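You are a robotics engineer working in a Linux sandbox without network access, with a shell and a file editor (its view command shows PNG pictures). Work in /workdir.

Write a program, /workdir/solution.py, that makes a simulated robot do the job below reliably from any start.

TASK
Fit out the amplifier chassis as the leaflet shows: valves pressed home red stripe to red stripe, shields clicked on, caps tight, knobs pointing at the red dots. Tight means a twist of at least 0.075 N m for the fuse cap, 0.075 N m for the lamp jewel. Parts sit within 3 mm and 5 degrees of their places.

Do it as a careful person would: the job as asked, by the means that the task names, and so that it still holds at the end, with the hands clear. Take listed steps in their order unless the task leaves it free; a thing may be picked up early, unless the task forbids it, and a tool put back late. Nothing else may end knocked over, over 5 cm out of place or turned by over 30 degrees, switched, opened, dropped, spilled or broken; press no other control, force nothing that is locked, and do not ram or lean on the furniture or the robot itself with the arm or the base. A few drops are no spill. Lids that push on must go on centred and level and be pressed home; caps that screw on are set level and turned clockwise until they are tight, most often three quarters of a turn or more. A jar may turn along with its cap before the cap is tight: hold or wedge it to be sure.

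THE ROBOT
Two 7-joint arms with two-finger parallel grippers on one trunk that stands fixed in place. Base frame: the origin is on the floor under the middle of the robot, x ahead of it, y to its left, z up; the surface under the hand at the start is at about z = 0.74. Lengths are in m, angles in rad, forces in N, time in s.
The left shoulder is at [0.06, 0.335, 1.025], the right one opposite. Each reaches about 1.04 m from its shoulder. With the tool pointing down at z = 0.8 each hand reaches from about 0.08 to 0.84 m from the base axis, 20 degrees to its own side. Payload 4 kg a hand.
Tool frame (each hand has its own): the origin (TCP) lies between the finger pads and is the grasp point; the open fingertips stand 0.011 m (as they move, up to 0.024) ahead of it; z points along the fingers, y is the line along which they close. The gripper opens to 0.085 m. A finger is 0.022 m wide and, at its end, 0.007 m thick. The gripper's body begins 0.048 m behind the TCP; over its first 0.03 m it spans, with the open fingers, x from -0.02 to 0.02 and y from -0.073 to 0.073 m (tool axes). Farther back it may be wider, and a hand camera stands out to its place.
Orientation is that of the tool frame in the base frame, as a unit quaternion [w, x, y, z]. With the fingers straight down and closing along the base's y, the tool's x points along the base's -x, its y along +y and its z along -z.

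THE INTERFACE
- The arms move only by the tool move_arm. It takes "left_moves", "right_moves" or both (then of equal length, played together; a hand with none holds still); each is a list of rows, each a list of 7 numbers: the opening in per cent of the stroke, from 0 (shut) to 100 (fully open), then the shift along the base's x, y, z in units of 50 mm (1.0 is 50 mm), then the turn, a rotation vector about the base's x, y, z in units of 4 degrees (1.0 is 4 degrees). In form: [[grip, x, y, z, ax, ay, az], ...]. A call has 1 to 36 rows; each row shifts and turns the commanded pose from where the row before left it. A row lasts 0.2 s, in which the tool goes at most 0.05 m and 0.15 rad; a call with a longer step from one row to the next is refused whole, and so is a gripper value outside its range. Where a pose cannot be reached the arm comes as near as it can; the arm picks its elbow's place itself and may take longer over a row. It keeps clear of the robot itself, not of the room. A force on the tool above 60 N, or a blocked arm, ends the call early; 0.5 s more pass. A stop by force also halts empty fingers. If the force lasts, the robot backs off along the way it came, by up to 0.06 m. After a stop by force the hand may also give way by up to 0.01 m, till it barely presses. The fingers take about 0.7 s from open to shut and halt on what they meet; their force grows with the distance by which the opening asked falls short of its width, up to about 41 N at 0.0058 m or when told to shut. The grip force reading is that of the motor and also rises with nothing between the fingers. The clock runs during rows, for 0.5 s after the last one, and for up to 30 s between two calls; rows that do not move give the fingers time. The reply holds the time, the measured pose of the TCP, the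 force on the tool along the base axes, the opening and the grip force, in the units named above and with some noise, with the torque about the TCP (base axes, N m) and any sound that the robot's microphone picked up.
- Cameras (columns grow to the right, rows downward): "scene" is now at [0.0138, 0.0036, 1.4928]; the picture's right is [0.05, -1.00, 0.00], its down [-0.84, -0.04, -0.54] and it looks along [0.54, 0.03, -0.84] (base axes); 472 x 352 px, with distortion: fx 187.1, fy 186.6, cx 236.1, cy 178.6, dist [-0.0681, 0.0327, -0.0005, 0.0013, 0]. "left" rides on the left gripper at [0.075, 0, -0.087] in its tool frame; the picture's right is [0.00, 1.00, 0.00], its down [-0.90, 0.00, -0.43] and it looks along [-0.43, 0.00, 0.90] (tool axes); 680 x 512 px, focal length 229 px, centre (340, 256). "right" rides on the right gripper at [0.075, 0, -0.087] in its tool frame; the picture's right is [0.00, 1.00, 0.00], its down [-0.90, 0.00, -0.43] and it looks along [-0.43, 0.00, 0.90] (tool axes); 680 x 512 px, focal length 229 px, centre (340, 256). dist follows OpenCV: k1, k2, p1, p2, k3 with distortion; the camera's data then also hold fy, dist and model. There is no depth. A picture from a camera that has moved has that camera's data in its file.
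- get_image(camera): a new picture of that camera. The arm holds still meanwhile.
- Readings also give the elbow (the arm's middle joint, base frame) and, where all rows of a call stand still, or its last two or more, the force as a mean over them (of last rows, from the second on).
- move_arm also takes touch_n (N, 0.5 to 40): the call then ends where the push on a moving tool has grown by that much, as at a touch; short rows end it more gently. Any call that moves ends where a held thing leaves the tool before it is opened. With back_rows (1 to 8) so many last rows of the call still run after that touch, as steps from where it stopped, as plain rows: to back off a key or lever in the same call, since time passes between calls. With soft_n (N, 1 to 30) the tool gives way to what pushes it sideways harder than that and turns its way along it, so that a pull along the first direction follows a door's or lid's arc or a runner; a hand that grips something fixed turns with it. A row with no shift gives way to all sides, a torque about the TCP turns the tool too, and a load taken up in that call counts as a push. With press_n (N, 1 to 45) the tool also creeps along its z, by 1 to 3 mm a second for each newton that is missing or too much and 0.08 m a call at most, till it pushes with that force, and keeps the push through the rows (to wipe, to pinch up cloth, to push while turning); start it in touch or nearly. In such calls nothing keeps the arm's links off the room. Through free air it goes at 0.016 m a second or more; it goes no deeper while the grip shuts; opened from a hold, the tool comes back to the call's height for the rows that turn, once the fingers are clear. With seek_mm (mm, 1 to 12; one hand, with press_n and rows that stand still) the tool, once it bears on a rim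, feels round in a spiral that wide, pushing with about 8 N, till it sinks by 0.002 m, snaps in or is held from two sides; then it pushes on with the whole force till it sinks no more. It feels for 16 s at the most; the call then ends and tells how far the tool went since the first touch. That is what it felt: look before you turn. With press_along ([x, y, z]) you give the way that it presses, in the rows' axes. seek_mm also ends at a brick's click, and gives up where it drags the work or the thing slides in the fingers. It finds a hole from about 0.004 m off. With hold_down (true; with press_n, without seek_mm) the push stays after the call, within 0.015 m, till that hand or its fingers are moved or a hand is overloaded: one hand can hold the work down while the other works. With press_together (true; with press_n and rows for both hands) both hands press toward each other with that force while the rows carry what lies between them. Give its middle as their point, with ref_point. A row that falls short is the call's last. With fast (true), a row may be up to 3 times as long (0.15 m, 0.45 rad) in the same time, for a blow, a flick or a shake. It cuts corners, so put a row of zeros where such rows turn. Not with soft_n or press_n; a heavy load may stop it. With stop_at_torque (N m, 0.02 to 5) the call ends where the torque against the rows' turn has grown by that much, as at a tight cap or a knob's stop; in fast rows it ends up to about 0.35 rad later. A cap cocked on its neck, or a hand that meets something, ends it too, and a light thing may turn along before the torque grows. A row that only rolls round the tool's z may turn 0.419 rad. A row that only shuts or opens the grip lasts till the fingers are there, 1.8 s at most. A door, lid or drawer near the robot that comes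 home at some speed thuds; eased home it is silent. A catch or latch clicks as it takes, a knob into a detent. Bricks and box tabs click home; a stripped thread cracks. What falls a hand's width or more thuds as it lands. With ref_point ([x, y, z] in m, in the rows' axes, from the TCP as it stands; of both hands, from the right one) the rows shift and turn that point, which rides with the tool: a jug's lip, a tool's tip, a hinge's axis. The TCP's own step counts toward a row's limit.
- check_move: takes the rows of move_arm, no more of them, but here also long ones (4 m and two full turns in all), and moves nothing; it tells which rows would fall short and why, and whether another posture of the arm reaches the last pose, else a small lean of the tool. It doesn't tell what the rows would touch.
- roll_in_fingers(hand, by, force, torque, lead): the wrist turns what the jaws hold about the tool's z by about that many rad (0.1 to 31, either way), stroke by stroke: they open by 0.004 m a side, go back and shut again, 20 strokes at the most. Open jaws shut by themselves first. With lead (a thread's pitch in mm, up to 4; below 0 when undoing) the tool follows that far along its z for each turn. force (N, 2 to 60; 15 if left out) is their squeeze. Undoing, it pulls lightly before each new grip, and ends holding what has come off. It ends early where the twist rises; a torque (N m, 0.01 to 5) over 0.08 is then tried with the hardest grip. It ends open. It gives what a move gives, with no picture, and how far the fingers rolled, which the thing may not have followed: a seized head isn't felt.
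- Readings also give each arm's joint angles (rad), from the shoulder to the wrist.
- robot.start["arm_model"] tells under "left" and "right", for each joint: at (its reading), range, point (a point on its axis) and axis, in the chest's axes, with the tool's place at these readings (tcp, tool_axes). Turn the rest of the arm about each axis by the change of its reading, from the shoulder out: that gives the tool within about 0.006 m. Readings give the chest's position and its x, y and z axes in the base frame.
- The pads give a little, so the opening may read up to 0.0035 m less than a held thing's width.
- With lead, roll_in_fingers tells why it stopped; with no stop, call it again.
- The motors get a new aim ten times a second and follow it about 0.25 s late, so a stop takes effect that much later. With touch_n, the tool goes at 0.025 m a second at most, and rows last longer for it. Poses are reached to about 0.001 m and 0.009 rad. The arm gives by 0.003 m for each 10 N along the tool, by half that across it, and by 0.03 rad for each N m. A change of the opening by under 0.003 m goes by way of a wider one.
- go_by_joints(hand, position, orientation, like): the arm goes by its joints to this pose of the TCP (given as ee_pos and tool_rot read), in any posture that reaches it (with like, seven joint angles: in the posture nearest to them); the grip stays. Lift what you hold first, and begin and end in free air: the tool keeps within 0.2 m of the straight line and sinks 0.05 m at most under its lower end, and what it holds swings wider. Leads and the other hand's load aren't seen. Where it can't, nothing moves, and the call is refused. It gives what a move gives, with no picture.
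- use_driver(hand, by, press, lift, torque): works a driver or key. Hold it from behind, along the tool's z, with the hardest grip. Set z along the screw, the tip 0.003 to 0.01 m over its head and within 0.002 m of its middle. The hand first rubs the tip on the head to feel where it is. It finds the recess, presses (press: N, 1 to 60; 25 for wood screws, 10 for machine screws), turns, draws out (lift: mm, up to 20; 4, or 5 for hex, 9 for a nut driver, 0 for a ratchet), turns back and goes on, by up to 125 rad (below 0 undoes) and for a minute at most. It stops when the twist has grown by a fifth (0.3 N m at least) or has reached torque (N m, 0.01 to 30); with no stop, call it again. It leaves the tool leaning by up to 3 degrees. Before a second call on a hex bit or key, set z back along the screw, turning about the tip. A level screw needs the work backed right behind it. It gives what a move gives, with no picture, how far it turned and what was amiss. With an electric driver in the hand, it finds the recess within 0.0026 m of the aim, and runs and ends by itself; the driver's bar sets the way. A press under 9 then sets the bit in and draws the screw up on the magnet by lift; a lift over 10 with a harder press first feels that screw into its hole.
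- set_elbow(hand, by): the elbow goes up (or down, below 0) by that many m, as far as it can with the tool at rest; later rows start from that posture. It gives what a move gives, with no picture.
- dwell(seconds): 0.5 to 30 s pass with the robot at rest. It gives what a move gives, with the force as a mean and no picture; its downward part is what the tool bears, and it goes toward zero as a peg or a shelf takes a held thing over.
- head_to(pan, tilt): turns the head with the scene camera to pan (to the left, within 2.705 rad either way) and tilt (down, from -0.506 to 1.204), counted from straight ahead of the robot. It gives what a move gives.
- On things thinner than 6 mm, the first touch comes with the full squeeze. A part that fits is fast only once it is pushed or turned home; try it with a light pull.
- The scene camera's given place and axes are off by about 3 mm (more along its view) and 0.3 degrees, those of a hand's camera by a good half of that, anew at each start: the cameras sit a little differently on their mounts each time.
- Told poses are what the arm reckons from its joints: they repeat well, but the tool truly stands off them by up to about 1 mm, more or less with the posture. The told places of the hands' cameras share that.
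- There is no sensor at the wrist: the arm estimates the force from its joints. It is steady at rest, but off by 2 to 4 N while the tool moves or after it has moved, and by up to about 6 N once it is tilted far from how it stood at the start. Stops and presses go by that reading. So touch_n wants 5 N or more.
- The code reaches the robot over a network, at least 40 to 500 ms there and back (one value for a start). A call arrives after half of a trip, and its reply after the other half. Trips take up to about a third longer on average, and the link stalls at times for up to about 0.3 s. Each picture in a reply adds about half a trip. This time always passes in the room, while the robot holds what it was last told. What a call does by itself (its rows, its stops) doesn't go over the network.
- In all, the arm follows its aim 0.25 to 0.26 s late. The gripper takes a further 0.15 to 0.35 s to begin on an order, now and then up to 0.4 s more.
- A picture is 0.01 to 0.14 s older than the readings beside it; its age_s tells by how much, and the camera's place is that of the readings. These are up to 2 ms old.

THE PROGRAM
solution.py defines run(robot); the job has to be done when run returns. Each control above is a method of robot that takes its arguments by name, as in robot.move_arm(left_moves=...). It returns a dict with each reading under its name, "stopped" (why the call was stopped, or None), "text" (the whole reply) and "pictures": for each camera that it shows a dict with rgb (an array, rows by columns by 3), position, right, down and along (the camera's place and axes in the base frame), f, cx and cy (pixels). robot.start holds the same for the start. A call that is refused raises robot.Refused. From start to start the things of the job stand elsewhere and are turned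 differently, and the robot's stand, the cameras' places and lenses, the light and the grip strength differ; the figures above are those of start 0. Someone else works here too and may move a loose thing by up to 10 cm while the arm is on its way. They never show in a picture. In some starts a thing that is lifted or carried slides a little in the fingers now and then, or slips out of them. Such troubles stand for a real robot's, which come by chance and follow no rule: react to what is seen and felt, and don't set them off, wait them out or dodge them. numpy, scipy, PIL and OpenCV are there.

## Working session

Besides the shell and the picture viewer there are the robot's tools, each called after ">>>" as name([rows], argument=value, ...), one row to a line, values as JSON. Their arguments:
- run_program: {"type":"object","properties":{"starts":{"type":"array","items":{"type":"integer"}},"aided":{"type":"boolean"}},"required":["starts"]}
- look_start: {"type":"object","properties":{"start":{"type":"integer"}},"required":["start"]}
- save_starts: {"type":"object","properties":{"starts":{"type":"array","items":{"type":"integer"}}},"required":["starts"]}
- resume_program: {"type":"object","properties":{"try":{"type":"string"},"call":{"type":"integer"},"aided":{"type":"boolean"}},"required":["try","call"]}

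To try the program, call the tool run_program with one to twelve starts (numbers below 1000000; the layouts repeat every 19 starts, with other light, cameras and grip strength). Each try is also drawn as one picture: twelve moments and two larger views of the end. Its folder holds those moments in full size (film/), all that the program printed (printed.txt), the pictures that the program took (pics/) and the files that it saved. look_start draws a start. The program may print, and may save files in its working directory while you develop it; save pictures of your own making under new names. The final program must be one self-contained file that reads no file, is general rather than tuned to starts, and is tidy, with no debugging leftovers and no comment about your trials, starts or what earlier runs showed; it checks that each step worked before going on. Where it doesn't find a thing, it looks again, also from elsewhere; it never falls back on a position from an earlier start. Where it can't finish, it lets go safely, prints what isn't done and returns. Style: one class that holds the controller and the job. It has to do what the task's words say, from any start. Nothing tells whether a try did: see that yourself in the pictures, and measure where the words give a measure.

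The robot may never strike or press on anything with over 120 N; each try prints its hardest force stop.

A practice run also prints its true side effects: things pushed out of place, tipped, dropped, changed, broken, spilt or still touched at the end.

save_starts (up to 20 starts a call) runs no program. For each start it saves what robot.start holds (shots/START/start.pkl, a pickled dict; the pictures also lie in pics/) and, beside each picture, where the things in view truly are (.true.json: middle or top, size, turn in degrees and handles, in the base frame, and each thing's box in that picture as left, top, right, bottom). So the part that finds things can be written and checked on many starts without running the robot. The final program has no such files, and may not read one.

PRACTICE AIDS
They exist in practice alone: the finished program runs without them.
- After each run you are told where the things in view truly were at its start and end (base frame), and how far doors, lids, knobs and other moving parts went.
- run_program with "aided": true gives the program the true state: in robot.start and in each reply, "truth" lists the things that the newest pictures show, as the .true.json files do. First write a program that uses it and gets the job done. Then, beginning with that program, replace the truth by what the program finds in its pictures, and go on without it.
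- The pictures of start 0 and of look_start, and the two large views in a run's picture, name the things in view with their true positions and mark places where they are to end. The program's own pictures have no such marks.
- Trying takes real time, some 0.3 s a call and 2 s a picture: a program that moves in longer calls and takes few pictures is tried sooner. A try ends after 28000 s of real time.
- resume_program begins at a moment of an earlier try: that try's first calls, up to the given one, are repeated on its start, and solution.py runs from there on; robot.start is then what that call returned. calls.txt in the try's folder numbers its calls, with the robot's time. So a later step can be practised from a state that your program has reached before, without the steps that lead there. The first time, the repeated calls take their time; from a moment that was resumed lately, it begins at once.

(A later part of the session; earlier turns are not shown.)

>>> run_program(starts=[19,20,21,22,23,24,25,26,27,28,29,30], aided=true)

```text
start 19: the program ran to its end; ended at 297 s after 229 calls; force stops 0; side effects: none; picture: runs/013_start19/film.png
truly, at the start (base frame, m): fuse middle [0.36, 0.288, 0.76], turned -96.0 degrees; pilot bulb middle [0.331, 0.006, 0.753], turned -172.0 degrees; fuse cap middle [0.329, -0.244, 0.749], turned -155.0 degrees; lamp jewel middle [0.387, -0.133, 0.751], turned 12.0 degrees; small valve middle [0.471, 0.223, 0.782], turned -131.0 degrees; small valve middle [0.419, 0.281, 0.782], turned -36.0 degrees; small valve middle [0.413, 0.23, 0.782], turned -76.0 degrees; valve shield middle [0.728, -0.268, 0.773], turned -94.0 degrees; valve shield middle [0.617, -0.303, 0.773], turned 28.0 degrees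; valve shield middle [0.612, -0.249, 0.773], turned 105.0 degrees; power valve middle [0.65, 0.306, 0.781], turned -165.0 degrees; power valve middle [0.528, 0.217, 0.787], turned -151.0 degrees; rectifier valve middle [0.476, 0.275, 0.794], turned -71.0 degrees; amplifier knob middle [0.489, -0.204, 0.748], turned -55.0 degrees; amplifier knob middle [0.534, -0.195, 0.748], turned -132.0 degrees; amplifier knob middle [0.422, -0.249, 0.748], turned -169.0 degrees
truly, at the end (base frame, m): fuse cap middle [0.326, -0.244, 0.749], turned -155.0 degrees; lamp jewel middle [0.387, -0.134, 0.751], turned 7.0 degrees; small valve middle [0.47, 0.223, 0.782], turned -131.0 degrees; small valve middle [0.419, 0.281, 0.782], turned -36.0 degrees; small valve middle [0.413, 0.23, 0.782], turned -77.0 degrees; valve shield middle [0.728, -0.268, 0.773], turned -95.0 degrees; valve shield middle [0.617, -0.304, 0.773], turned 28.0 degrees; valve shield middle [0.612, -0.248, 0.773], turned 102.0 degrees; power valve middle [0.649, 0.306, 0.781], turned -165.0 degrees; power valve middle [0.528, 0.218, 0.787], turned -151.0 degrees; rectifier valve middle [0.475, 0.275, 0.794], turned -71.0 degrees; amplifier knob middle [0.49, -0.204, 0.748], turned -53.0 degrees; amplifier knob middle [0.534, -0.195, 0.748], turned -132.0 degrees; amplifier knob middle [0.422, -0.249, 0.748], turned -169.0 degrees; amplifier knob middle [0.4, -0.175, 0.748], turned 20.0 degrees; tuning button middle [0.377, -0.445, 0.744], turned -102.0 degrees
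1.6 [ 0  0 42] -71.0 0 0.0348 4.4  
   down 146.0 [ 0  0 42] -71.0 0 0.0452 0.0  
power valve [0.528 0.217 0.787]
   far 150.0 [  0  -1 163] -151.0 0 0.0372 0.1  
   near 151.9 [ 0 -1 81] -151.0 0 0.0372 0.1  
   at 153.3 [ 0 -1 37] -151.0 0 0.0372 0.0  
   grip 154.8 [-1  0 37] -151.0 0 0.0281 6.5  
   up 156.7 [ 0  0 38] -151.0 0 0.0281 6.2  
   over 158.6 [ 0  1 37] -151.0 0 0.0281 7.3  
   back 160.7 [ 0  0 37] -151.0 0 0.0281 6.8  
   down 165.4 [ 0  0 37] -151.0 0 0.0377 0.1  
small valve [0.413 0.23  0.782]
   far 168.3 [  0  -1 168] -76.0 0 0.0304 0.0  
   near 170.1 [ 0 -1 69] -76.0 0 0.0304 0.0  
   at 171.6 [ 0 -1 29] -76.0 0 0.0304 0.2  
   grip 173.4 [ 0 -1 29] -77.0 0 0.0208 7.2  
   up 175.3 [ 0  0 28] -77.0 0 0.0208 7.7  
   over 177.3 [ 0 -1 28] -77.0 0 0.0208 7.3  
   back 179.4 [ 0 -1 28] -77.0 0 0.0208 7.0  
   down 184.3 [ 0 -1 29] -77.0 0 0.0299 0.1  
power valve [0.65  0.306 0.781]
   far 188.3 [  0   0 169] -165.0 0 0.0372 0.0  
   near 190.2 [ 0  0 81] -165.0 0 0.0372 0.0  
   at 191.7 [ 0  0 37] -165.0 0 0.0372 0.0  
   grip 192.9 [ 0  0 37] -165.0 1 0.0281 6.2  
   up 194.8 [ 0  0 37] -165.0 1 0.0281 6.5  
   over 197.2 [ 0  0 37] -165.0 0 0.0281 6.5  
   back 199.7 [ 1  0 37] -165.0 0 0.0281 6.4  
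   down 204.1 [ 1  1 37] -165.0 0 0.0377 0.0  
give90 t 213.5 [0.501  0.0016 1.0007] [-90.  -0.] 90.0 F [4.5, 2.0, -0.7] T [-0.33, 0.07, -0.67] w 0.0372 0.1 
[-0.337, 0.993, -0.579, 1.868, -1.396, 1.127, 2.735] [0.389, 0.4521, 1.2581]
take t 217.8 [ 0.5002 -0.0004  1.0403] [0.16 0.  ] -89.84 F [-0.6, -0.7, 0.8] T [0.27, 0.02, 0.1] w 0.0341 0.0 
give270 t 234.1 [0.501  0.0013 1.0002] [-90.    -0.36] 270.23 F [3.5, 2.6, -2.9] T [-0.61, 0.14, -0.53] w 0.0377 0.1 
[0.005, 0.881, -0.052, 1.883, -1.595, 1.515, -0.377] [0.3849, 0.3339, 1.2921]
take t 239.7 [ 0.5003 -0.      1.0405] [ 0.   -0.16] -90.0 F [-0.7, -0.6, 1.6] T [0.32, -0.18, 0.1] w 0.0341 0.0 
give90 t 258.6 [0.5014 0.0001 1.0002] [89.94 -0.45] -90.23 F [-0.6, 2.7, 2.8] T [-0.5, -0.03, -0.33] w 0.0341 0.0 
[-0.433, 1.063, -0.754, 1.866, -1.314, 0.974, 2.707] [0.3891, -0.49, 1.2329]
take t 262.8 [0.5004 0.0004 1.042 ] [0.08 0.08] 89.84 F [0.0, 0.9, 0.9] T [-0.17, 0.1, 0.05] w 0.0343 0.0 
give270 t 278.9 [ 0.5014 -0.001   1.0004] [90. -0.] -270.0 F [0.2, 0.6, -0.8] T [-0.11, 0.01, -0.21] w 0.0341 0.0 
[-0.075, 0.894, -0.173, 1.876, -1.553, 1.433, -0.379] [0.386, -0.36, 1.289]
take t 283.2 [0.4997 0.0005 1.042 ] [-0.  0.] 90.08 F [-0.5, 1.7, 1.0] T [-0.17, -0.06, 0.13] w 0.0343 0.0

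start 20: the program ran to its end; ended at 323 s after 248 calls; force stops 0; side effects: none; picture: runs/013_start20/film.png
truly, at the start (base frame, m): pilot bulb middle [0.356, 0.273, 0.753], turned 149.0 degrees; fuse cap middle [0.437, -0.18, 0.749], turned 176.0 degrees; lamp jewel middle [0.348, -0.042, 0.751], turned -131.0 degrees; small valve middle [0.524, 0.259, 0.782], turned -131.0 degrees; small valve middle [0.449, 0.412, 0.769], turned 25.0 degrees; small valve middle [0.418, 0.206, 0.75], turned 145.0 degrees; valve shield middle [0.612, -0.19, 0.773], turned 95.0 degrees; valve shield middle [0.664, -0.244, 0.773], turned 19.0 degrees; valve shield middle [0.555, -0.158, 0.773], turned -92.0 degrees; power valve middle [0.658, 0.307, 0.781], turned -53.0 degrees; power valve middle [0.582, 0.253, 0.787], turned -151.0 degrees; rectifier valve middle [0.53, 0.311, 0.794], turned -71.0 degrees; amplifier knob middle [0.401, -0.08, 0.748], turned -18.0 degrees; amplifier knob middle [0.552, -0.259, 0.748], turned -167.0 degrees; amplifier knob middle [0.351, -0.089, 0.748], turned -44.0 degrees; amplifier knob middle [0.374, -0.24, 0.748], turned -148.0 degrees
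truly, at the end (base frame, m): fuse cap middle [0.438, -0.18, 0.749], turned 177.0 degrees; lamp jewel middle [0.349, -0.042, 0.751], turned -131.0 degrees; small valve middle [0.524, 0.26, 0.782], turned -130.0 degrees; small valve middle [0.449, 0.412, 0.769], turned 26.0 degrees; small valve middle [0.418, 0.206, 0.75], turned 145.0 degrees; valve shield middle [0.611, -0.19, 0.773], turned 95.0 degrees; valve shield middle [0.664, -0.244, 0.773], turned 19.0 degrees; valve shield middle [0.555, -0.157, 0.773], turned -92.0 degrees; power valve middle [0.658, 0.307, 0.781], turned -53.0 degrees; power valve middle [0.582, 0.253, 0.787], turned -151.0 degrees; rectifier valve middle [0.53, 0.312, 0.794], turned -74.0 degrees; amplifier knob middle [0.402, -0.08, 0.748], turned -17.0 degrees; amplifier knob middle [0.552, -0.259, 0.748], turned -167.0 degrees; amplifier knob middle [0.351, -0.089, 0.748], turned -44.0 degrees; amplifier knob middle [0.374, -0.24, 0.748], turned -148.0 degrees; power plug middle [0.344, 0.43, 0.745], turned 180.0 degrees
6 [ 1 -1 38] -53.0 1 0.0284 9.1  
      OTHER amplifier knob [0.374, -0.24, 0.748] 0
   back 183.1 [ 1 -1 37] -53.0 0 0.0284 9.3  
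   down 187.7 [ 1  0 38] -53.0 0 0.0374 0.0  
      OTHER amplifier knob [0.374, -0.24, 0.748] 0
small valve [0.449 0.412 0.769]
   far 191.5 [  1  -1 181] 25.0 0 0.0295 0.1  
   near 193.6 [ 0  0 69] 25.0 0 0.0295 0.0  
   at 195.1 [ 0  0 29] 25.0 0 0.0295 0.1  
   grip 196.6 [ 0 -1 29] 25.0 2 0.0212 10.4  
   up 198.7 [ 0 -1 29] 25.0 1 0.0212 10.7  
   over 201.4 [ 1  0 28] 25.0 1 0.0212 10.7  
      OTHER amplifier knob [0.374, -0.24, 0.748] 0
   back 204.2 [ 0 -1 29] 25.0 1 0.0212 10.6  
   down 208.9 [ 0  0 29] 26.0 0 0.0299 0.1  
pilot bulb [0.356 0.273 0.753]
   far 213.4 [  1  -1 197] 149.0 0 0.0191 0.1  
   near 215.9 [ 0  0 54] 149.0 0 0.0191 0.0  
      OTHER amplifier knob [0.374, -0.24, 0.748] 0
   at 217.2 [ 0  0 27] 149.0 0 0.0191 0.1  
      OTHER amplifier knob [0.374, -0.24, 0.748] 0
   grip 218.7 [ 0  0 26] 150.0 1 0.0101 9.1  
      OTHER amplifier knob [0.374, -0.24, 0.748] 0
   up 221.0 [-1  0 26] 150.0 1 0.0101 8.6  
   over 223.1 [ 0  0 26] 150.0 1 0.0101 8.3  
   back 225.2 [ 0  0 26] 150.0 1 0.0101 8.6  
   down 230.2 [ 0  0 27] 149.0 0 0.0191 0.2  
      OTHER amplifier knob [0.374, -0.24, 0.748] 0
give90 t 239.6 [0.5007 0.0002 0.9996] [-89.77   0.36] 89.54 F [0.6, 0.7, -2.1] T [-0.44, 0.15, 0.23] w 0.0191 0.2 
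[-0.67, 1.62, -1.503, 1.848, -0.045, 0.398, 1.698] [0.3829, 0.5998, 1.011]
take t 243.9 [0.5001 0.0002 1.0405] [-0.08 -0.08] -90.0 F [-0.8, -0.4, -1.7] T [-0.03, -0.08, -0.06] w 0.0335 0.0 
give270 t 259.9 [0.5009 0.001  0.9998] [-90.23  -0.18] 270.23 F [-2.4, -0.5, -1.6] T [-0.3, 0.04, 0.57] w 0.0191 0.1 
[-0.48, 1.114, -0.84, 1.862, -1.255, 0.904, -0.466] [0.39, 0.5102, 1.2149]
take t 264.2 [ 0.5004 -0.0004  1.0412] [-0.08 -0.24] -90.08 F [0.2, 0.0, -1.4] T [0.05, -0.02, -0.05] w 0.0335 0.1 
give90 t 283.2 [ 0.5012 -0.0003  1.0004] [89.94 -0.09] -90.11 F [-3.7, 1.8, -5.3] T [1.14, -0.71, -0.49] w 0.0335 0.0 
[-0.379, 1.021, -0.654, 1.862, -1.36, 1.063, 2.717] [0.389, -0.4679, 1.2478]
take t 287.4 [0.5001 0.0002 1.0413] [0.16 0.16] 89.84 F [-1.3, 2.6, -0.7] T [-0.25, -0.09, 0.1] w 0.0338 0.0 
give270 t 303.6 [ 0.501  -0.0005  1.0007] [90.23 -0.  ] -270.0 F [-4.3, 1.9, -4.3] T [0.86, -0.62, -0.63] w 0.0335 0.1 
[-0.037, 0.892, -0.117, 1.876, -1.573, 1.477, -0.375] [0.387, -0.3472, 1.2901]
take t 308.7 [0.5006 0.0008 1.042 ] [0.16 0.  ] 90.0 F [0.7, 0.1, -0.7] T [0.17, 0.21, 0.09] w 0.0338 0.1

start 21: the program ran to its end; ended at 384 s after 210 calls; force stops 8, the hardest at 60 N; side effects: none; picture: runs/013_start21/film.png
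truly, at the start (base frame, m): fuse middle [0.325, 0.266, 0.76], turned -90.0 degrees; pilot bulb middle [0.276, 0.204, 0.745], turned -92.0 degrees; fuse cap middle [0.284, -0.095, 0.749], turned -84.0 degrees; lamp jewel middle [0.291, -0.264, 0.751], turned -1.0 degrees; small valve middle [0.448, 0.179, 0.769], turned -2.0 degrees; small valve middle [0.401, 0.365, 0.769], turned -86.0 degrees; small valve middle [0.384, 0.214, 0.782], turned -70.0 degrees; valve shield middle [0.505, -0.184, 0.773], turned -91.0 degrees; valve shield middle [0.516, -0.301, 0.773], turned 90.0 degrees; valve shield middle [0.47, -0.239, 0.773], turned -89.0 degrees; power valve middle [0.64, 0.244, 0.781], turned 95.0 degrees; power valve middle [0.5, 0.214, 0.787], turned -145.0 degrees; rectifier valve middle [0.436, 0.316, 0.757], turned -92.0 degrees; amplifier knob middle [0.405, -0.225, 0.748], turned 114.0 degrees; amplifier knob middle [0.306, -0.212, 0.748], turned -144.0 degrees; amplifier knob middle [0.35, -0.224, 0.748], turned -8.0 degrees
truly, at the end (base frame, m): pilot bulb middle [0.276, 0.204, 0.745], turned -92.0 degrees; fuse cap middle [0.284, -0.095, 0.749], turned -83.0 degrees; lamp jewel middle [0.291, -0.264, 0.751], turned -1.0 degrees; small valve middle [0.448, 0.179, 0.769], turned -2.0 degrees; small valve middle [0.401, 0.365, 0.769], turned -86.0 degrees; small valve middle [0.384, 0.215, 0.782], turned -70.0 degrees; valve shield middle [0.505, -0.184, 0.773], turned -91.0 degrees; valve shield middle [0.516, -0.301, 0.773], turned 90.0 degrees; valve shield middle [0.469, -0.239, 0.773], turned -90.0 degrees; power valve middle [0.64, 0.244, 0.781], turned 95.0 degrees; power valve middle [0.499, 0.215, 0.787], turned -146.0 degrees;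 rectifier valve middle [0.436, 0.316, 0.757], turned -92.0 degrees; amplifier knob middle [0.405, -0.225, 0.748], turned 114.0 degrees; amplifier knob middle [0.306, -0.212, 0.748], turned -144.0 degrees; amplifier knob middle [0.35, -0.224, 0.748], turned -8.0 degrees; amplifier knob middle [0.404, -0.278, 0.748], turned -122.0 degrees
 amplifier knob [0.404, -0.278, 0.748] 0
small valve [0.401 0.365 0.769]
   far 252.7 [  1   0 181] -86.0 0 0.0301 0.1  
   near 255.9 [ 1  0 68] -86.0 0 0.0301 0.0  
      OTHER amplifier knob [0.404, -0.278, 0.748] 0
   at 258.4 [ 1  1 28] -86.0 0 0.0301 0.1  
      OTHER amplifier knob [0.404, -0.278, 0.748] 0
   grip 261.0 [ 1  1 29] -86.0 1 0.0206 15.7  
      OTHER amplifier knob [0.404, -0.278, 0.748] 0
   up 264.1 [ 1  1 29] -86.0 1 0.0206 15.9  
   over 268.0 [-1  1 29] -86.0 1 0.0206 16.1  
      OTHER amplifier knob [0.404, -0.278, 0.748] 0
   back 271.9 [ 1  1 29] -86.0 1 0.0206 16.5  
   down 278.9 [ 1  1 29] -86.0 0 0.0301 0.1  
      OTHER amplifier knob [0.404, -0.278, 0.748] 0
give90 t 289.9 [0.5009 0.0011 0.9997] [-89.89   0.18] 90.11 F [-0.4, 1.2, -3.6] T [-0.74, 0.22, 0.22] w 0.0301 0.1 
[-0.368, 1.012, -0.634, 1.864, -1.365, 1.079, 2.719] [0.389, 0.464, 1.251]
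take t 294.5 [ 0.4726 -0.0618  1.1042] [-0.27  0.56] -85.38 F [-0.1, -1.6, -0.6] T [0.33, 0.0, 0.06] w 0.0339 0.1 stopped in row 2 (right hand): the force on the tool passed its limit at 60 N (the readings are from after the stop); the commanded pose is now the measured one
give270 t 312.9 [0.5008 0.002  0.9996] [-90.11  -0.36] 270.57 F [-1.0, 0.7, -0.7] T [-0.35, 0.22, 0.38] w 0.0301 0.1 
[-0.028, 0.89, -0.099, 1.881, -1.58, 1.487, -0.377] [0.3871, 0.3439, 1.2899]
take t 317.4 [ 0.4606 -0.0706  1.107 ] [-2.55  3.51] -83.75 F [0.4, -0.1, -0.3] T [0.17, 0.08, 0.06] w 0.0339 0.1 stopped in row 2 (right hand): the force on the tool passed its limit at 60 N (the readings are from after the stop); the commanded pose is now the measured one
give90 t 339.2 [ 0.5036 -0.002   0.9977] [89.83 -0.09] -90.23 F [0.6, -1.0, -5.6] T [0.69, -0.03, 0.09] w 0.0339 0.1 
[-0.396, 1.037, -0.681, 1.857, -1.339, 1.038, 2.709] [0.3899, -0.4753, 1.2419]
take t 344.6 [0.4686 0.0674 1.1103] [-0.1  -0.56] 87.08 F [0.7, -0.7, 0.6] T [0.07, 0.16, -0.03] w 0.0339 0.1 stopped in row 2 (left hand): the arm was blocked; the commanded pose is now the measured one
give270 t 362.9 [ 0.4997 -0.0008  1.0001] [90. -0.] -270.0 F [-0.2, -3.3, -5.0] T [0.51, 0.0, 0.04] w 0.0339 0.1 
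[-0.047, 0.89, -0.133, 1.881, -1.567, 1.463, -0.375] [0.386, -0.3511, 1.2899]
take t 368.4 [0.4774 0.0432 1.0818] [0.84 1.11] 86.84 F [0.8, -1.3, -1.7] T [0.14, 0.11, 0.03] w 0.0339 0.1 stopped in row 3 (left hand): the force on the tool passed its limit at 60 N (the readings are from after the stop); the commanded pose is now the measured one

start 22: the program ran to its end; ended at 355 s after 248 calls; force stops 0; side effects: none; picture: runs/013_start22/film.png
truly, at the start (base frame, m): fuse middle [0.34, 0.211, 0.76], turned -90.0 degrees; pilot bulb middle [0.328, 0.259, 0.745], turned -160.0 degrees; fuse cap middle [0.31, -0.181, 0.749], turned 154.0 degrees; lamp jewel middle [0.33, -0.026, 0.751], turned -141.0 degrees; small valve middle [0.456, 0.158, 0.782], turned -125.0 degrees; small valve middle [0.371, 0.246, 0.769], turned 110.0 degrees; small valve middle [0.398, 0.159, 0.782], turned -70.0 degrees; valve shield middle [0.513, -0.284, 0.773], turned -101.0 degrees; valve shield middle [0.572, -0.357, 0.773], turned -77.0 degrees; valve shield middle [0.559, -0.278, 0.773], turned -176.0 degrees; power valve middle [0.631, 0.235, 0.781], turned -94.0 degrees; power valve middle [0.514, 0.158, 0.787], turned -145.0 degrees; rectifier valve middle [0.426, 0.278, 0.758], turned 110.0 degrees; amplifier knob middle [0.418, -0.269, 0.748], turned -66.0 degrees; amplifier knob middle [0.467, -0.309, 0.748], turned 96.0 degrees; amplifier knob middle [0.368, -0.245, 0.748], turned -13.0 degrees
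truly, at the end (base frame, m): pilot bulb middle [0.328, 0.259, 0.745], turned -160.0 degrees; fuse cap middle [0.31, -0.181, 0.749], turned 153.0 degrees; lamp jewel middle [0.33, -0.026, 0.751], turned -142.0 degrees; small valve middle [0.457, 0.158, 0.782], turned -125.0 degrees; small valve middle [0.371, 0.246, 0.769], turned 110.0 degrees; small valve middle [0.399, 0.159, 0.782], turned -71.0 degrees; valve shield middle [0.512, -0.284, 0.773], turned -101.0 degrees; valve shield middle [0.572, -0.358, 0.773], turned -78.0 degrees; valve shield middle [0.559, -0.277, 0.773], turned -175.0 degrees; power valve middle [0.631, 0.234, 0.781], turned -94.0 degrees; power valve middle [0.514, 0.158, 0.787], turned -145.0 degrees; rectifier valve middle [0.426, 0.278, 0.758], turned 110.0 degrees; amplifier knob middle [0.417, -0.269, 0.748], turned -66.0 degrees; amplifier knob middle [0.467, -0.309, 0.748], turned 96.0 degrees; amplifier knob middle [0.368, -0.245, 0.748], turned -13.0 degrees; amplifier knob middle [0.341, -0.314, 0.748], turned -113.0 degrees
.748] 0
   up 197.9 [ 0  0 38] -94.0 1 0.0283 8.8  
   over 200.8 [ 0  0 38] -94.0 1 0.0283 8.8  
      OTHER amplifier knob [0.341, -0.314, 0.748] 0
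   back 204.5 [ 0  0 38] -94.0 1 0.0283 8.6  
   down 209.5 [ 0 -1 37] -94.0 0 0.0376 0.1  
      OTHER amplifier knob [0.341, -0.314, 0.748] 0
small valve [0.371 0.246 0.769]
   far 214.1 [  0   1 180] 110.0 0 0.0296 0.1  
   near 216.6 [-1  0 69] 110.0 0 0.0296 0.0  
   at 218.3 [ 0  0 28] 110.0 0 0.0296 0.1  
   grip 220.1 [ 0  0 29] 110.0 0 0.0207 7.7  
   up 222.7 [ 0  0 29] 110.0 0 0.0207 7.4  
   over 225.3 [ 0  1 28] 110.0 0 0.0207 7.7  
   back 228.0 [ 0  1 28] 110.0 0 0.0207 7.5  
   down 233.5 [ 0  0 29] 110.0 0 0.03 0.0  
lamp jewel [ 0.33  -0.026  0.751]
   far 237.8 [  0   0 199] -141.0 0 0.03 0.1  
   near 240.5 [ 0  0 51] -141.0 0 0.03 0.1  
      OTHER amplifier knob [0.341, -0.314, 0.748] 0
   at 242.1 [ 0  0 17] -141.0 0 0.03 0.0  
      OTHER amplifier knob [0.341, -0.314, 0.748] 0
   grip 243.8 [ 0  0 17] -142.0 0 0.0207 8.6  
      OTHER amplifier knob [0.341, -0.314, 0.748] 0
   up 246.3 [ 0  0 16] -142.0 0 0.0207 8.9  
   over 248.0 [-1  0 16] -142.0 0 0.0207 9.4  
   back 249.5 [ 0  0 17] -142.0 0 0.0207 9.1  
   down 254.8 [ 0  0 17] -142.0 0 0.0304 0.0  
      OTHER amplifier knob [0.341, -0.314, 0.748] 0
give90 t 265.7 [0.5005 0.0001 1.0004] [-90.  -0.] 90.0 F [2.5, -0.8, 1.4] T [0.15, -0.14, -0.44] w 0.0304 0.1 
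[-0.672, 1.67, -1.557, 1.854, 0.138, 0.391, 1.527] [0.381, 0.6, 0.9888]
take t 270.4 [0.4989 0.0003 1.0398] [-0.16 -0.  ] -89.84 F [1.0, 2.2, 1.7] T [-0.35, 0.18, 0.24] w 0.0336 0.0 
give270 t 287.3 [0.5002 0.0012 1.0005] [-90.  -0.] 270.0 F [2.9, 0.3, 0.5] T [0.2, -0.23, -0.45] w 0.0304 0.1 
[-0.539, 1.178, -0.958, 1.864, -1.164, 0.792, -0.52] [0.3878, 0.535, 1.1909]
take t 292.5 [ 0.4999 -0.0001  1.0407] [-0.32  0.32] -90.08 F [0.3, 1.2, -0.7] T [-0.23, 0.24, 0.09] w 0.0336 0.0 
give90 t 313.0 [ 0.5012 -0.0003  1.0001] [89.66  0.36] -89.89 F [3.9, 4.4, -1.6] T [0.05, 0.06, 0.89] w 0.0336 0.0 
[-0.576, 1.246, -1.059, 1.85, -1.042, 0.7, 2.531] [0.3881, -0.5541, 1.1641]
take t 318.9 [0.4995 0.0002 1.0421] [0.08 0.24] 90.0 F [1.9, 0.2, 0.3] T [-0.26, 0.29, -0.05] w 0.0344 0.0 
give270 t 335.8 [ 0.5007 -0.0006  0.9998] [90.34 -0.36] -270.34 F [6.7, 2.3, -0.5] T [-0.01, 0.02, 1.21] w 0.0336 0.0 
[-0.19, 0.929, -0.349, 1.876, -1.497, 1.307, -0.375] [0.3889, -0.399, 1.278]
take t 340.4 [0.499  0.0004 1.0428] [-0.  0.] 90.16 F [-0.3, 2.0, 1.3] T [-0.32, 0.17, 0.02] w 0.0344 0.1

start 23: the program ran to its end; ended at 296 s after 191 calls; force stops 0; side effects: none; picture: runs/013_start23/film.png
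truly, at the start (base frame, m): fuse middle [0.351, 0.277, 0.76], turned -92.0 degrees; pilot bulb middle [0.353, 0.34, 0.753], turned -61.0 degrees; fuse cap middle [0.455, -0.222, 0.749], turned 98.0 degrees; lamp jewel middle [0.339, -0.328, 0.751], turned 18.0 degrees; small valve middle [0.466, 0.222, 0.782], turned -127.0 degrees; small valve middle [0.448, 0.338, 0.769], turned -35.0 degrees; small valve middle [0.408, 0.224, 0.782], turned -72.0 degrees; valve shield middle [0.562, -0.217, 0.773], turned -88.0 degrees; valve shield middle [0.543, -0.303, 0.773], turned 48.0 degrees; valve shield middle [0.513, -0.195, 0.773], turned -114.0 degrees; power valve middle [0.526, 0.272, 0.787], turned -52.0 degrees; power valve middle [0.524, 0.22, 0.787], turned -147.0 degrees; rectifier valve middle [0.468, 0.274, 0.794], turned -67.0 degrees; amplifier knob middle [0.513, -0.25, 0.748], turned 91.0 degrees; amplifier knob middle [0.48, -0.288, 0.748], turned 1.0 degrees; amplifier knob middle [0.293, -0.179, 0.748], turned -179.0 degrees
truly, at the end (base frame, m): fuse cap middle [0.455, -0.222, 0.749], turned 99.0 degrees; lamp jewel middle [0.339, -0.329, 0.751], turned 17.0 degrees; small valve middle [0.466, 0.222, 0.782], turned -127.0 degrees; small valve middle [0.448, 0.339, 0.769], turned -35.0 degrees; small valve middle [0.407, 0.224, 0.782], turned -72.0 degrees; valve shield middle [0.562, -0.217, 0.773], turned -88.0 degrees; valve shield middle [0.542, -0.304, 0.773], turned 48.0 degrees; valve shield middle [0.513, -0.196, 0.773], turned -115.0 degrees; power valve middle [0.526, 0.272, 0.787], turned -52.0 degrees; power valve middle [0.524, 0.22, 0.787], turned -147.0 degrees; rectifier valve middle [0.468, 0.274, 0.794], turned -67.0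 degrees; amplifier knob middle [0.513, -0.25, 0.748], turned 91.0 degrees; amplifier knob middle [0.48, -0.288, 0.748], turned 1.0 degrees; amplifier knob middle [0.293, -0.179, 0.748], turned -179.0 degrees; amplifier knob middle [0.291, -0.265, 0.748], turned -81.0 degrees; tuning button middle [0.327, -0.445, 0.744], turned -102.0 degrees
.0176 10.4  
   down 123.5 [ 0  1 20] 99.0 0 0.0269 0.0  
rectifier valve [0.468 0.274 0.794]
   far 132.1 [  0   0 156] -67.0 0 0.0451 0.0  
   near 134.2 [-1  0 87] -67.0 0 0.0451 0.1  
   at 136.2 [ 0  0 42] -67.0 0 0.0451 0.1  
   grip 138.1 [ 0  0 42] -66.0 0 0.0349 7.6  
   up 140.2 [ 1  0 42] -66.0 0 0.0349 7.2  
   over 142.9 [ 0  0 42] -66.0 0 0.0349 7.4  
   back 145.8 [ 1 -1 42] -66.0 0 0.0349 7.5  
   down 150.8 [ 0 -1 42] -66.0 0 0.0451 0.1  
small valve [0.408 0.224 0.782]
   far 154.3 [  0   0 168] -72.0 0 0.03 0.1  
   near 156.7 [ 0  0 69] -72.0 0 0.03 0.0  
   at 158.6 [ 0  0 29] -72.0 0 0.03 0.1  
   grip 160.5 [ 1  0 29] -72.0 0 0.0204 9.8  
   up 162.9 [ 1  1 30] -72.0 0 0.0204 10.3  
   over 165.2 [ 1  1 29] -72.0 0 0.0204 10.6  
   back 167.5 [ 0  0 29] -72.0 0 0.0204 10.5  
   down 172.9 [ 1  0 29] -72.0 0 0.03 0.0  
small valve [0.448 0.338 0.769]
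   far 177.6 [ -1   0 181] -35.0 0 0.03 0.0  
   near 180.1 [ 0  1 69] -35.0 0 0.03 0.0  
   at 182.0 [ 0  1 29] -35.0 0 0.03 0.1  
   grip 183.9 [ 0  1 29] -35.0 0 0.0204 10.7  
   up 186.4 [ 1  0 29] -35.0 0 0.0204 10.6  
   over 189.4 [ 0  0 29] -35.0 0 0.0204 10.1  
      OTHER amplifier knob [0.291, -0.265, 0.748] 0
   back 192.5 [ 0  1 29] -35.0 0 0.0204 9.9  
   down 198.3 [ 0  1 29] -35.0 0 0.03 0.0  
give90 t 208.2 [0.5012 0.0011 1.    ] [-90.23  -0.  ] 90.0 F [3.9, -4.0, 0.1] T [0.26, -0.31, -0.63] w 0.03 0.0 
[-0.361, 1.014, -0.621, 1.864, -1.377, 1.094, 2.735] [0.39, 0.462, 1.2511]
take t 212.7 [ 0.4996 -0.0008  1.0409] [0.24 0.24] -89.84 F [0.0, 2.6, -0.2] T [-0.3, 0.31, 0.08] w 0.034 0.1 
give270 t 229.9 [0.5014 0.0012 1.0001] [-90.    -0.36] 270.23 F [3.7, -3.0, 1.6] T [0.49, -0.17, -0.65] w 0.03 0.0 
[-0.023, 0.885, -0.096, 1.881, -1.581, 1.485, -0.377] [0.3849, 0.343, 1.2923]
take t 234.6 [ 0.4995 -0.0006  1.0405] [0. 0.] -89.92 F [0.6, 1.1, 0.2] T [-0.07, 0.34, 0.16] w 0.034 0.1 
give90 t 255.1 [ 0.5004 -0.0016  1.0011] [90. -0.] -90.0 F [-3.4, 3.8, 3.8] T [-0.76, 0.17, -0.19] w 0.034 0.1 
[-0.468, 1.094, -0.81, 1.862, -1.271, 0.932, 2.684] [0.389, -0.504, 1.2219]
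take t 259.6 [0.501  0.0013 1.0419] [0.   0.16] 89.84 F [-0.5, -0.5, -1.0] T [0.14, -0.08, -0.05] w 0.034 0.2 
give270 t 276.7 [ 0.5007 -0.0011  1.0008] [90. -0.] -269.77 F [-3.3, 4.5, 3.8] T [-0.51, 0.22, -0.26] w 0.034 0.0 
[-0.099, 0.897, -0.209, 1.876, -1.539, 1.405, -0.375] [0.3862, -0.3681, 1.2881]
take t 281.2 [0.4999 0.0009 1.0416] [-0.  0.] 90.16 F [-1.1, -0.3, 0.5] T [0.18, -0.25, -0.08] w 0.034 0.2

start 24: the program ran to its end; ended at 332 s after 267 calls; force stops 0; side effects: none; picture: runs/013_start24/film.png
truly, at the start (base frame, m): fuse middle [0.391, 0.255, 0.76], turned -88.0 degrees; pilot bulb middle [0.32, 0.058, 0.753], turned 34.0 degrees; fuse cap middle [0.35, -0.116, 0.749], turned -40.0 degrees; lamp jewel middle [0.383, 0.109, 0.751], turned -14.0 degrees; small valve middle [0.509, 0.206, 0.782], turned -123.0 degrees; small valve middle [0.487, 0.352, 0.769], turned 36.0 degrees; small valve middle [0.451, 0.205, 0.782], turned -68.0 degrees; valve shield middle [0.694, -0.253, 0.773], turned 67.0 degrees; valve shield middle [0.627, -0.256, 0.773], turned -70.0 degrees; valve shield middle [0.574, -0.207, 0.773], turned -95.0 degrees; power valve middle [0.649, 0.253, 0.755], turned 82.0 degrees; power valve middle [0.567, 0.208, 0.787], turned -143.0 degrees; rectifier valve middle [0.727, 0.342, 0.757], turned -127.0 degrees; amplifier knob middle [0.507, -0.223, 0.748], turned -75.0 degrees; amplifier knob middle [0.403, -0.294, 0.748], turned 105.0 degrees; amplifier knob middle [0.459, -0.2, 0.748], turned 33.0 degrees
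truly, at the end (base frame, m): pilot bulb middle [0.32, 0.059, 0.753], turned 34.0 degrees; fuse cap middle [0.351, -0.115, 0.749], turned -40.0 degrees; lamp jewel middle [0.383, 0.11, 0.751], turned -13.0 degrees; small valve middle [0.509, 0.206, 0.782], turned -124.0 degrees; small valve middle [0.486, 0.352, 0.769], turned 35.0 degrees; small valve middle [0.451, 0.206, 0.782], turned -68.0 degrees; valve shield middle [0.694, -0.253, 0.773], turned 67.0 degrees; valve shield middle [0.628, -0.256, 0.773], turned -71.0 degrees; valve shield middle [0.574, -0.206, 0.773], turned -95.0 degrees; power valve middle [0.649, 0.253, 0.755], turned 82.0 degrees; power valve middle [0.567, 0.209, 0.787], turned -144.0 degrees; rectifier valve middle [0.727, 0.342, 0.757], turned -127.0 degrees; amplifier knob middle [0.509, -0.222, 0.748], turned -75.0 degrees; amplifier knob middle [0.403, -0.294, 0.748], turned 105.0 degrees; amplifier knob middle [0.459, -0.2, 0.748], turned 33.0 degrees; amplifier knob middle [0.576, -0.307, 0.748], turned -38.0 degrees
48] 0
   back 194.4 [ 0  0 28] 35.0 0 0.0208 6.3  
      OTHER amplifier knob [0.576, -0.307, 0.748] 0
   down 199.1 [ 0  0 28] 35.0 0 0.03 0.0  
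      OTHER amplifier knob [0.576, -0.307, 0.748] 0
pilot bulb [0.32  0.058 0.753]
   far 203.1 [ -2  -1 196] 34.0 0 0.0192 0.0  
      OTHER amplifier knob [0.576, -0.307, 0.748] 0
   near 205.6 [ 0 -1 53] 34.0 0 0.0192 0.1  
   at 206.8 [ 0 -1 25] 34.0 0 0.0192 0.0  
      OTHER amplifier knob [0.576, -0.307, 0.748] 0
   grip 208.2 [ 0  0 25] 34.0 2 0.01 13.5  
      OTHER amplifier knob [0.576, -0.307, 0.748] 0
   up 210.5 [ 0  0 25] 34.0 2 0.01 13.3  
      OTHER amplifier knob [0.576, -0.307, 0.748] 0
   over 212.1 [ 0  0 24] 34.0 2 0.01 14.1  
   back 213.7 [-1  0 25] 34.0 2 0.01 13.3  
      OTHER amplifier knob [0.576, -0.307, 0.748] 0
   down 218.7 [ 0  0 26] 34.0 0 0.0188 0.1  
      OTHER amplifier knob [0.576, -0.307, 0.748] 0
lamp jewel [0.383 0.109 0.751]
   far 222.0 [ -1  -1 198] -14.0 0 0.03 0.0  
   near 224.5 [-1 -1 50] -14.0 0 0.03 0.0  
   at 225.7 [-1 -1 16] -14.0 0 0.03 0.0  
   grip 227.5 [ 0  1 16] -13.0 0 0.0196 4.9  
   up 229.8 [ 0  0 15] -13.0 0 0.0196 4.4  
   over 231.4 [ 0  0 15] -13.0 0 0.0196 4.9  
   back 233.0 [ 0  0 15] -13.0 0 0.0196 5.1  
   down 237.7 [ 0  0 16] -13.0 0 0.0304 0.0  
give90 t 247.5 [0.5005 0.0012 0.9987] [-90.11  -0.36] 90.11 F [0.3, 0.0, -1.2] T [0.21, 0.09, -0.15] w 0.03 0.1 
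[-0.675, 1.627, -1.497, 1.857, -0.068, 0.387, 1.726] [0.3808, 0.6019, 1.0079]
take t 251.6 [ 0.4996 -0.      1.0403] [-0.16  0.  ] -90.16 F [0.1, -1.4, -0.8] T [0.06, 0.07, -0.02] w 0.034 0.0 
give270 t 267.5 [0.5008 0.0012 0.9976] [-90.     0.36] 269.77 F [-1.4, 0.2, -0.8] T [0.39, -0.05, 0.21] w 0.03 0.0 
[-0.471, 1.107, -0.822, 1.857, -1.253, 0.916, -0.468] [0.39, 0.507, 1.218]
take t 271.8 [0.4999 0.0001 1.0405] [-0.16  0.  ] -90.16 F [0.5, -1.5, -1.2] T [0.12, 0.1, -0.1] w 0.034 0.0 
give90 t 290.6 [ 0.5    -0.0002  1.    ] [90.   -0.36] -90.23 F [0.1, -1.4, -2.2] T [-0.03, 0.19, -0.01] w 0.034 0.0 
[-0.374, 1.018, -0.646, 1.869, -1.37, 1.07, 2.735] [0.3889, -0.4661, 1.249]
take t 295.6 [0.5002 0.0014 1.04  ] [-0.08 -0.24] 89.92 F [1.0, 0.8, -0.5] T [0.03, 0.17, -0.01] w 0.034 0.1 
give270 t 312.3 [ 0.5005 -0.0007  1.0002] [90.17 -0.27] -270.11 F [0.4, -2.5, -1.5] T [-0.06, 0.22, -0.03] w 0.034 0.2 
[-0.03, 0.89, -0.106, 1.883, -1.58, 1.482, -0.368] [0.3859, -0.345, 1.29]
take t 317.2 [0.5003 0.0015 1.0402] [0.   0.16] 89.68 F [0.4, 1.1, -0.1] T [-0.07, 0.12, -0.22] w 0.034 0.0

start 25: the program ran to its end; ended at 393 s after 267 calls; force stops 0; side effects: none; picture: runs/013_start25/film.png
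truly, at the start (base frame, m): fuse middle [0.351, 0.249, 0.76], turned -89.0 degrees; pilot bulb middle [0.452, 0.349, 0.753], turned -38.0 degrees; fuse cap middle [0.331, -0.181, 0.749], turned 33.0 degrees; lamp jewel middle [0.282, -0.347, 0.751], turned 86.0 degrees; small valve middle [0.468, 0.199, 0.782], turned -124.0 degrees; small valve middle [0.435, 0.313, 0.769], turned 149.0 degrees; small valve middle [0.41, 0.198, 0.782], turned -69.0 degrees; valve shield middle [0.564, -0.212, 0.773], turned -101.0 degrees; valve shield middle [0.551, -0.287, 0.773], turned -85.0 degrees; valve shield middle [0.517, -0.199, 0.773], turned -94.0 degrees; power valve middle [0.607, 0.282, 0.781], turned -152.0 degrees; power valve middle [0.526, 0.199, 0.787], turned -144.0 degrees; rectifier valve middle [0.468, 0.251, 0.794], turned -64.0 degrees; amplifier knob middle [0.469, -0.221, 0.748], turned -118.0 degrees; amplifier knob middle [0.449, -0.303, 0.748], turned -122.0 degrees; amplifier knob middle [0.329, -0.101, 0.748], turned -8.0 degrees
truly, at the end (base frame, m): fuse cap middle [0.331, -0.181, 0.749], turned 33.0 degrees; lamp jewel middle [0.281, -0.346, 0.751], turned 87.0 degrees; small valve middle [0.468, 0.199, 0.782], turned -123.0 degrees; small valve middle [0.435, 0.313, 0.769], turned 147.0 degrees; small valve middle [0.41, 0.198, 0.782], turned -69.0 degrees; valve shield middle [0.563, -0.211, 0.773], turned -106.0 degrees; valve shield middle [0.55, -0.288, 0.773], turned -85.0 degrees; valve shield middle [0.516, -0.199, 0.773], turned -94.0 degrees; power valve middle [0.607, 0.282, 0.781], turned -152.0 degrees; power valve middle [0.526, 0.199, 0.787], turned -144.0 degrees; rectifier valve middle [0.468, 0.251, 0.794], turned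 -64.0 degrees; amplifier knob middle [0.469, -0.221, 0.748], turned -119.0 degrees; amplifier knob middle [0.449, -0.303, 0.748], turned -122.0 degrees; amplifier knob middle [0.329, -0.101, 0.748], turned -8.0 degrees; amplifier knob middle [0.37, -0.23, 0.748], turned -87.0 degrees; tuning button middle [0.327, -0.445, 0.744], turned -102.0 degrees
THER amplifier knob [0.37, -0.23, 0.748] 0
   back 239.1 [ 0  0 30] -69.0 0 0.0208 8.7  
   down 244.5 [ 0  0 30] -69.0 0 0.0299 0.0  
      OTHER amplifier knob [0.37, -0.23, 0.748] 0
power valve [0.607 0.282 0.781]
   far 248.6 [  1   0 170] -152.0 0 0.0372 0.0  
   near 250.9 [ 0  0 81] -152.0 0 0.0372 0.1  
   at 252.8 [ 0  0 37] -152.0 0 0.0372 0.1  
      OTHER amplifier knob [0.37, -0.23, 0.748] 0
   grip 254.9 [ 0  0 38] -152.0 0 0.0281 6.9  
      OTHER amplifier knob [0.37, -0.23, 0.748] 0
   up 257.2 [ 0 -1 38] -152.0 0 0.0281 7.4  
   over 260.1 [ 0  0 38] -152.0 0 0.0281 7.2  
      OTHER amplifier knob [0.37, -0.23, 0.748] 0
   back 263.1 [ 0  0 38] -152.0 0 0.0281 6.8  
   down 268.7 [ 1  0 38] -152.0 0 0.0372 0.0  
      OTHER amplifier knob [0.37, -0.23, 0.748] 0
small valve [0.435 0.313 0.769]
   far 272.3 [  0  -1 181] 149.0 0 0.0304 0.1  
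   near 274.8 [ 0  0 69] 149.0 0 0.0304 0.1  
   at 276.8 [ 0 -1 29] 149.0 0 0.0304 0.1  
   grip 278.8 [ 0  0 30] 149.0 0 0.0208 9.0  
      OTHER amplifier knob [0.37, -0.23, 0.748] 0
   up 281.3 [ 0  0 30] 149.0 0 0.0208 8.0  
   over 284.2 [ 1 -1 29] 149.0 0 0.0208 8.3  
      OTHER amplifier knob [0.37, -0.23, 0.748] 0
   back 287.1 [ 0  0 32] 147.0 0 0.0208 8.8  
   down 292.7 [ 0  0 32] 147.0 0 0.0299 0.1  
give90 t 302.1 [0.5006 0.001  1.0001] [-90.06   0.27] 89.77 F [-0.7, 1.7, 1.2] T [0.27, -0.07, 0.0] w 0.0299 0.0 
[-0.674, 1.681, -1.567, 1.85, 0.169, 0.4, 1.501] [0.38, 0.5999, 0.9851]
take t 306.7 [0.499  0.0004 1.0404] [0.08 0.24] -89.92 F [-0.8, 0.5, -0.7] T [-0.19, -0.16, 0.1] w 0.0341 0.1 
give270 t 323.9 [0.5004 0.0011 0.9998] [-90.    -0.18] 270.23 F [0.5, 1.2, -0.2] T [0.16, -0.12, -0.08] w 0.0299 0.1 
[-0.55, 1.197, -0.983, 1.861, -1.138, 0.77, -0.534] [0.3879, 0.5409, 1.1829]
take t 328.6 [0.499  0.0001 1.04  ] [0.24 0.41] -90.0 F [0.2, 0.2, -0.7] T [-0.08, 0.09, -0.02] w 0.0341 0.0 
give90 t 348.7 [0.5006 0.     1.0002] [89.89  0.18] -89.66 F [-1.2, -3.9, -2.8] T [0.79, -0.04, -0.01] w 0.0341 0.1 
[-0.661, 1.772, -1.672, 1.852, 0.51, 0.433, 1.203] [0.3789, -0.5941, 0.9471]
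take t 354.7 [0.5003 0.0004 1.0414] [-0.08 -0.08] 90.0 F [-0.3, 0.0, 0.1] T [0.01, -0.21, -0.09] w 0.0341 0.2 
give270 t 371.9 [ 0.5004 -0.0003  1.0002] [89.88 -0.36] -270.11 F [-0.9, -4.2, -2.9] T [0.79, 0.02, 0.06] w 0.0341 0.0 
[-0.632, 1.368, -1.218, 1.862, -0.846, 0.545, -0.745] [0.3861, -0.58, 1.1151]
take t 377.9 [0.5003 0.0001 1.0422] [0.16 0.  ] 90.08 F [0.9, 0.5, -0.4] T [0.04, 0.0, 0.1] w 0.0341 0.0

start 26: the program ran to its end; ended at 400 s after 229 calls; force stops 0; side effects: none; picture: runs/013_start26/film.png
truly, at the start (base frame, m): fuse middle [0.34, 0.26, 0.76], turned -92.0 degrees; pilot bulb middle [0.539, 0.338, 0.745], turned 97.0 degrees; fuse cap middle [0.287, -0.153, 0.749], turned 112.0 degrees; lamp jewel middle [0.65, -0.3, 0.751], turned -8.0 degrees; small valve middle [0.455, 0.204, 0.782], turned -127.0 degrees; small valve middle [0.399, 0.258, 0.782], turned -32.0 degrees; small valve middle [0.397, 0.206, 0.782], turned -72.0 degrees; valve shield middle [0.554, -0.205, 0.773], turned -96.0 degrees; valve shield middle [0.525, -0.288, 0.773], turned 108.0 degrees; valve shield middle [0.508, -0.19, 0.773], turned -92.0 degrees; power valve middle [0.665, 0.295, 0.781], turned -53.0 degrees; power valve middle [0.513, 0.202, 0.787], turned -147.0 degrees; rectifier valve middle [0.48, 0.325, 0.757], turned 113.0 degrees; amplifier knob middle [0.325, -0.083, 0.748], turned -67.0 degrees; amplifier knob middle [0.476, -0.254, 0.748], turned -18.0 degrees; amplifier knob middle [0.383, -0.206, 0.748], turned -75.0 degrees
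truly, at the end (base frame, m): pilot bulb middle [0.539, 0.338, 0.745], turned 97.0 degrees; fuse cap middle [0.287, -0.153, 0.749], turned 112.0 degrees; lamp jewel middle [0.65, -0.3, 0.751], turned -8.0 degrees; small valve middle [0.455, 0.203, 0.782], turned -127.0 degrees; small valve middle [0.4, 0.258, 0.782], turned -32.0 degrees; small valve middle [0.397, 0.206, 0.782], turned -72.0 degrees; valve shield middle [0.554, -0.205, 0.773], turned -96.0 degrees; valve shield middle [0.525, -0.289, 0.773], turned 108.0 degrees; valve shield middle [0.508, -0.19, 0.773], turned -92.0 degrees; power valve middle [0.665, 0.295, 0.781], turned -53.0 degrees; power valve middle [0.513, 0.202, 0.787], turned -147.0 degrees; rectifier valve middle [0.48, 0.325, 0.757], turned 113.0 degrees; amplifier knob middle [0.326, -0.083, 0.748], turned -67.0 degrees; amplifier knob middle [0.476, -0.254, 0.748], turned -18.0 degrees; amplifier knob middle [0.383, -0.206, 0.748], turned -75.0 degrees; amplifier knob middle [0.461, -0.21, 0.748], turned 102.0 degrees
8 10.3  
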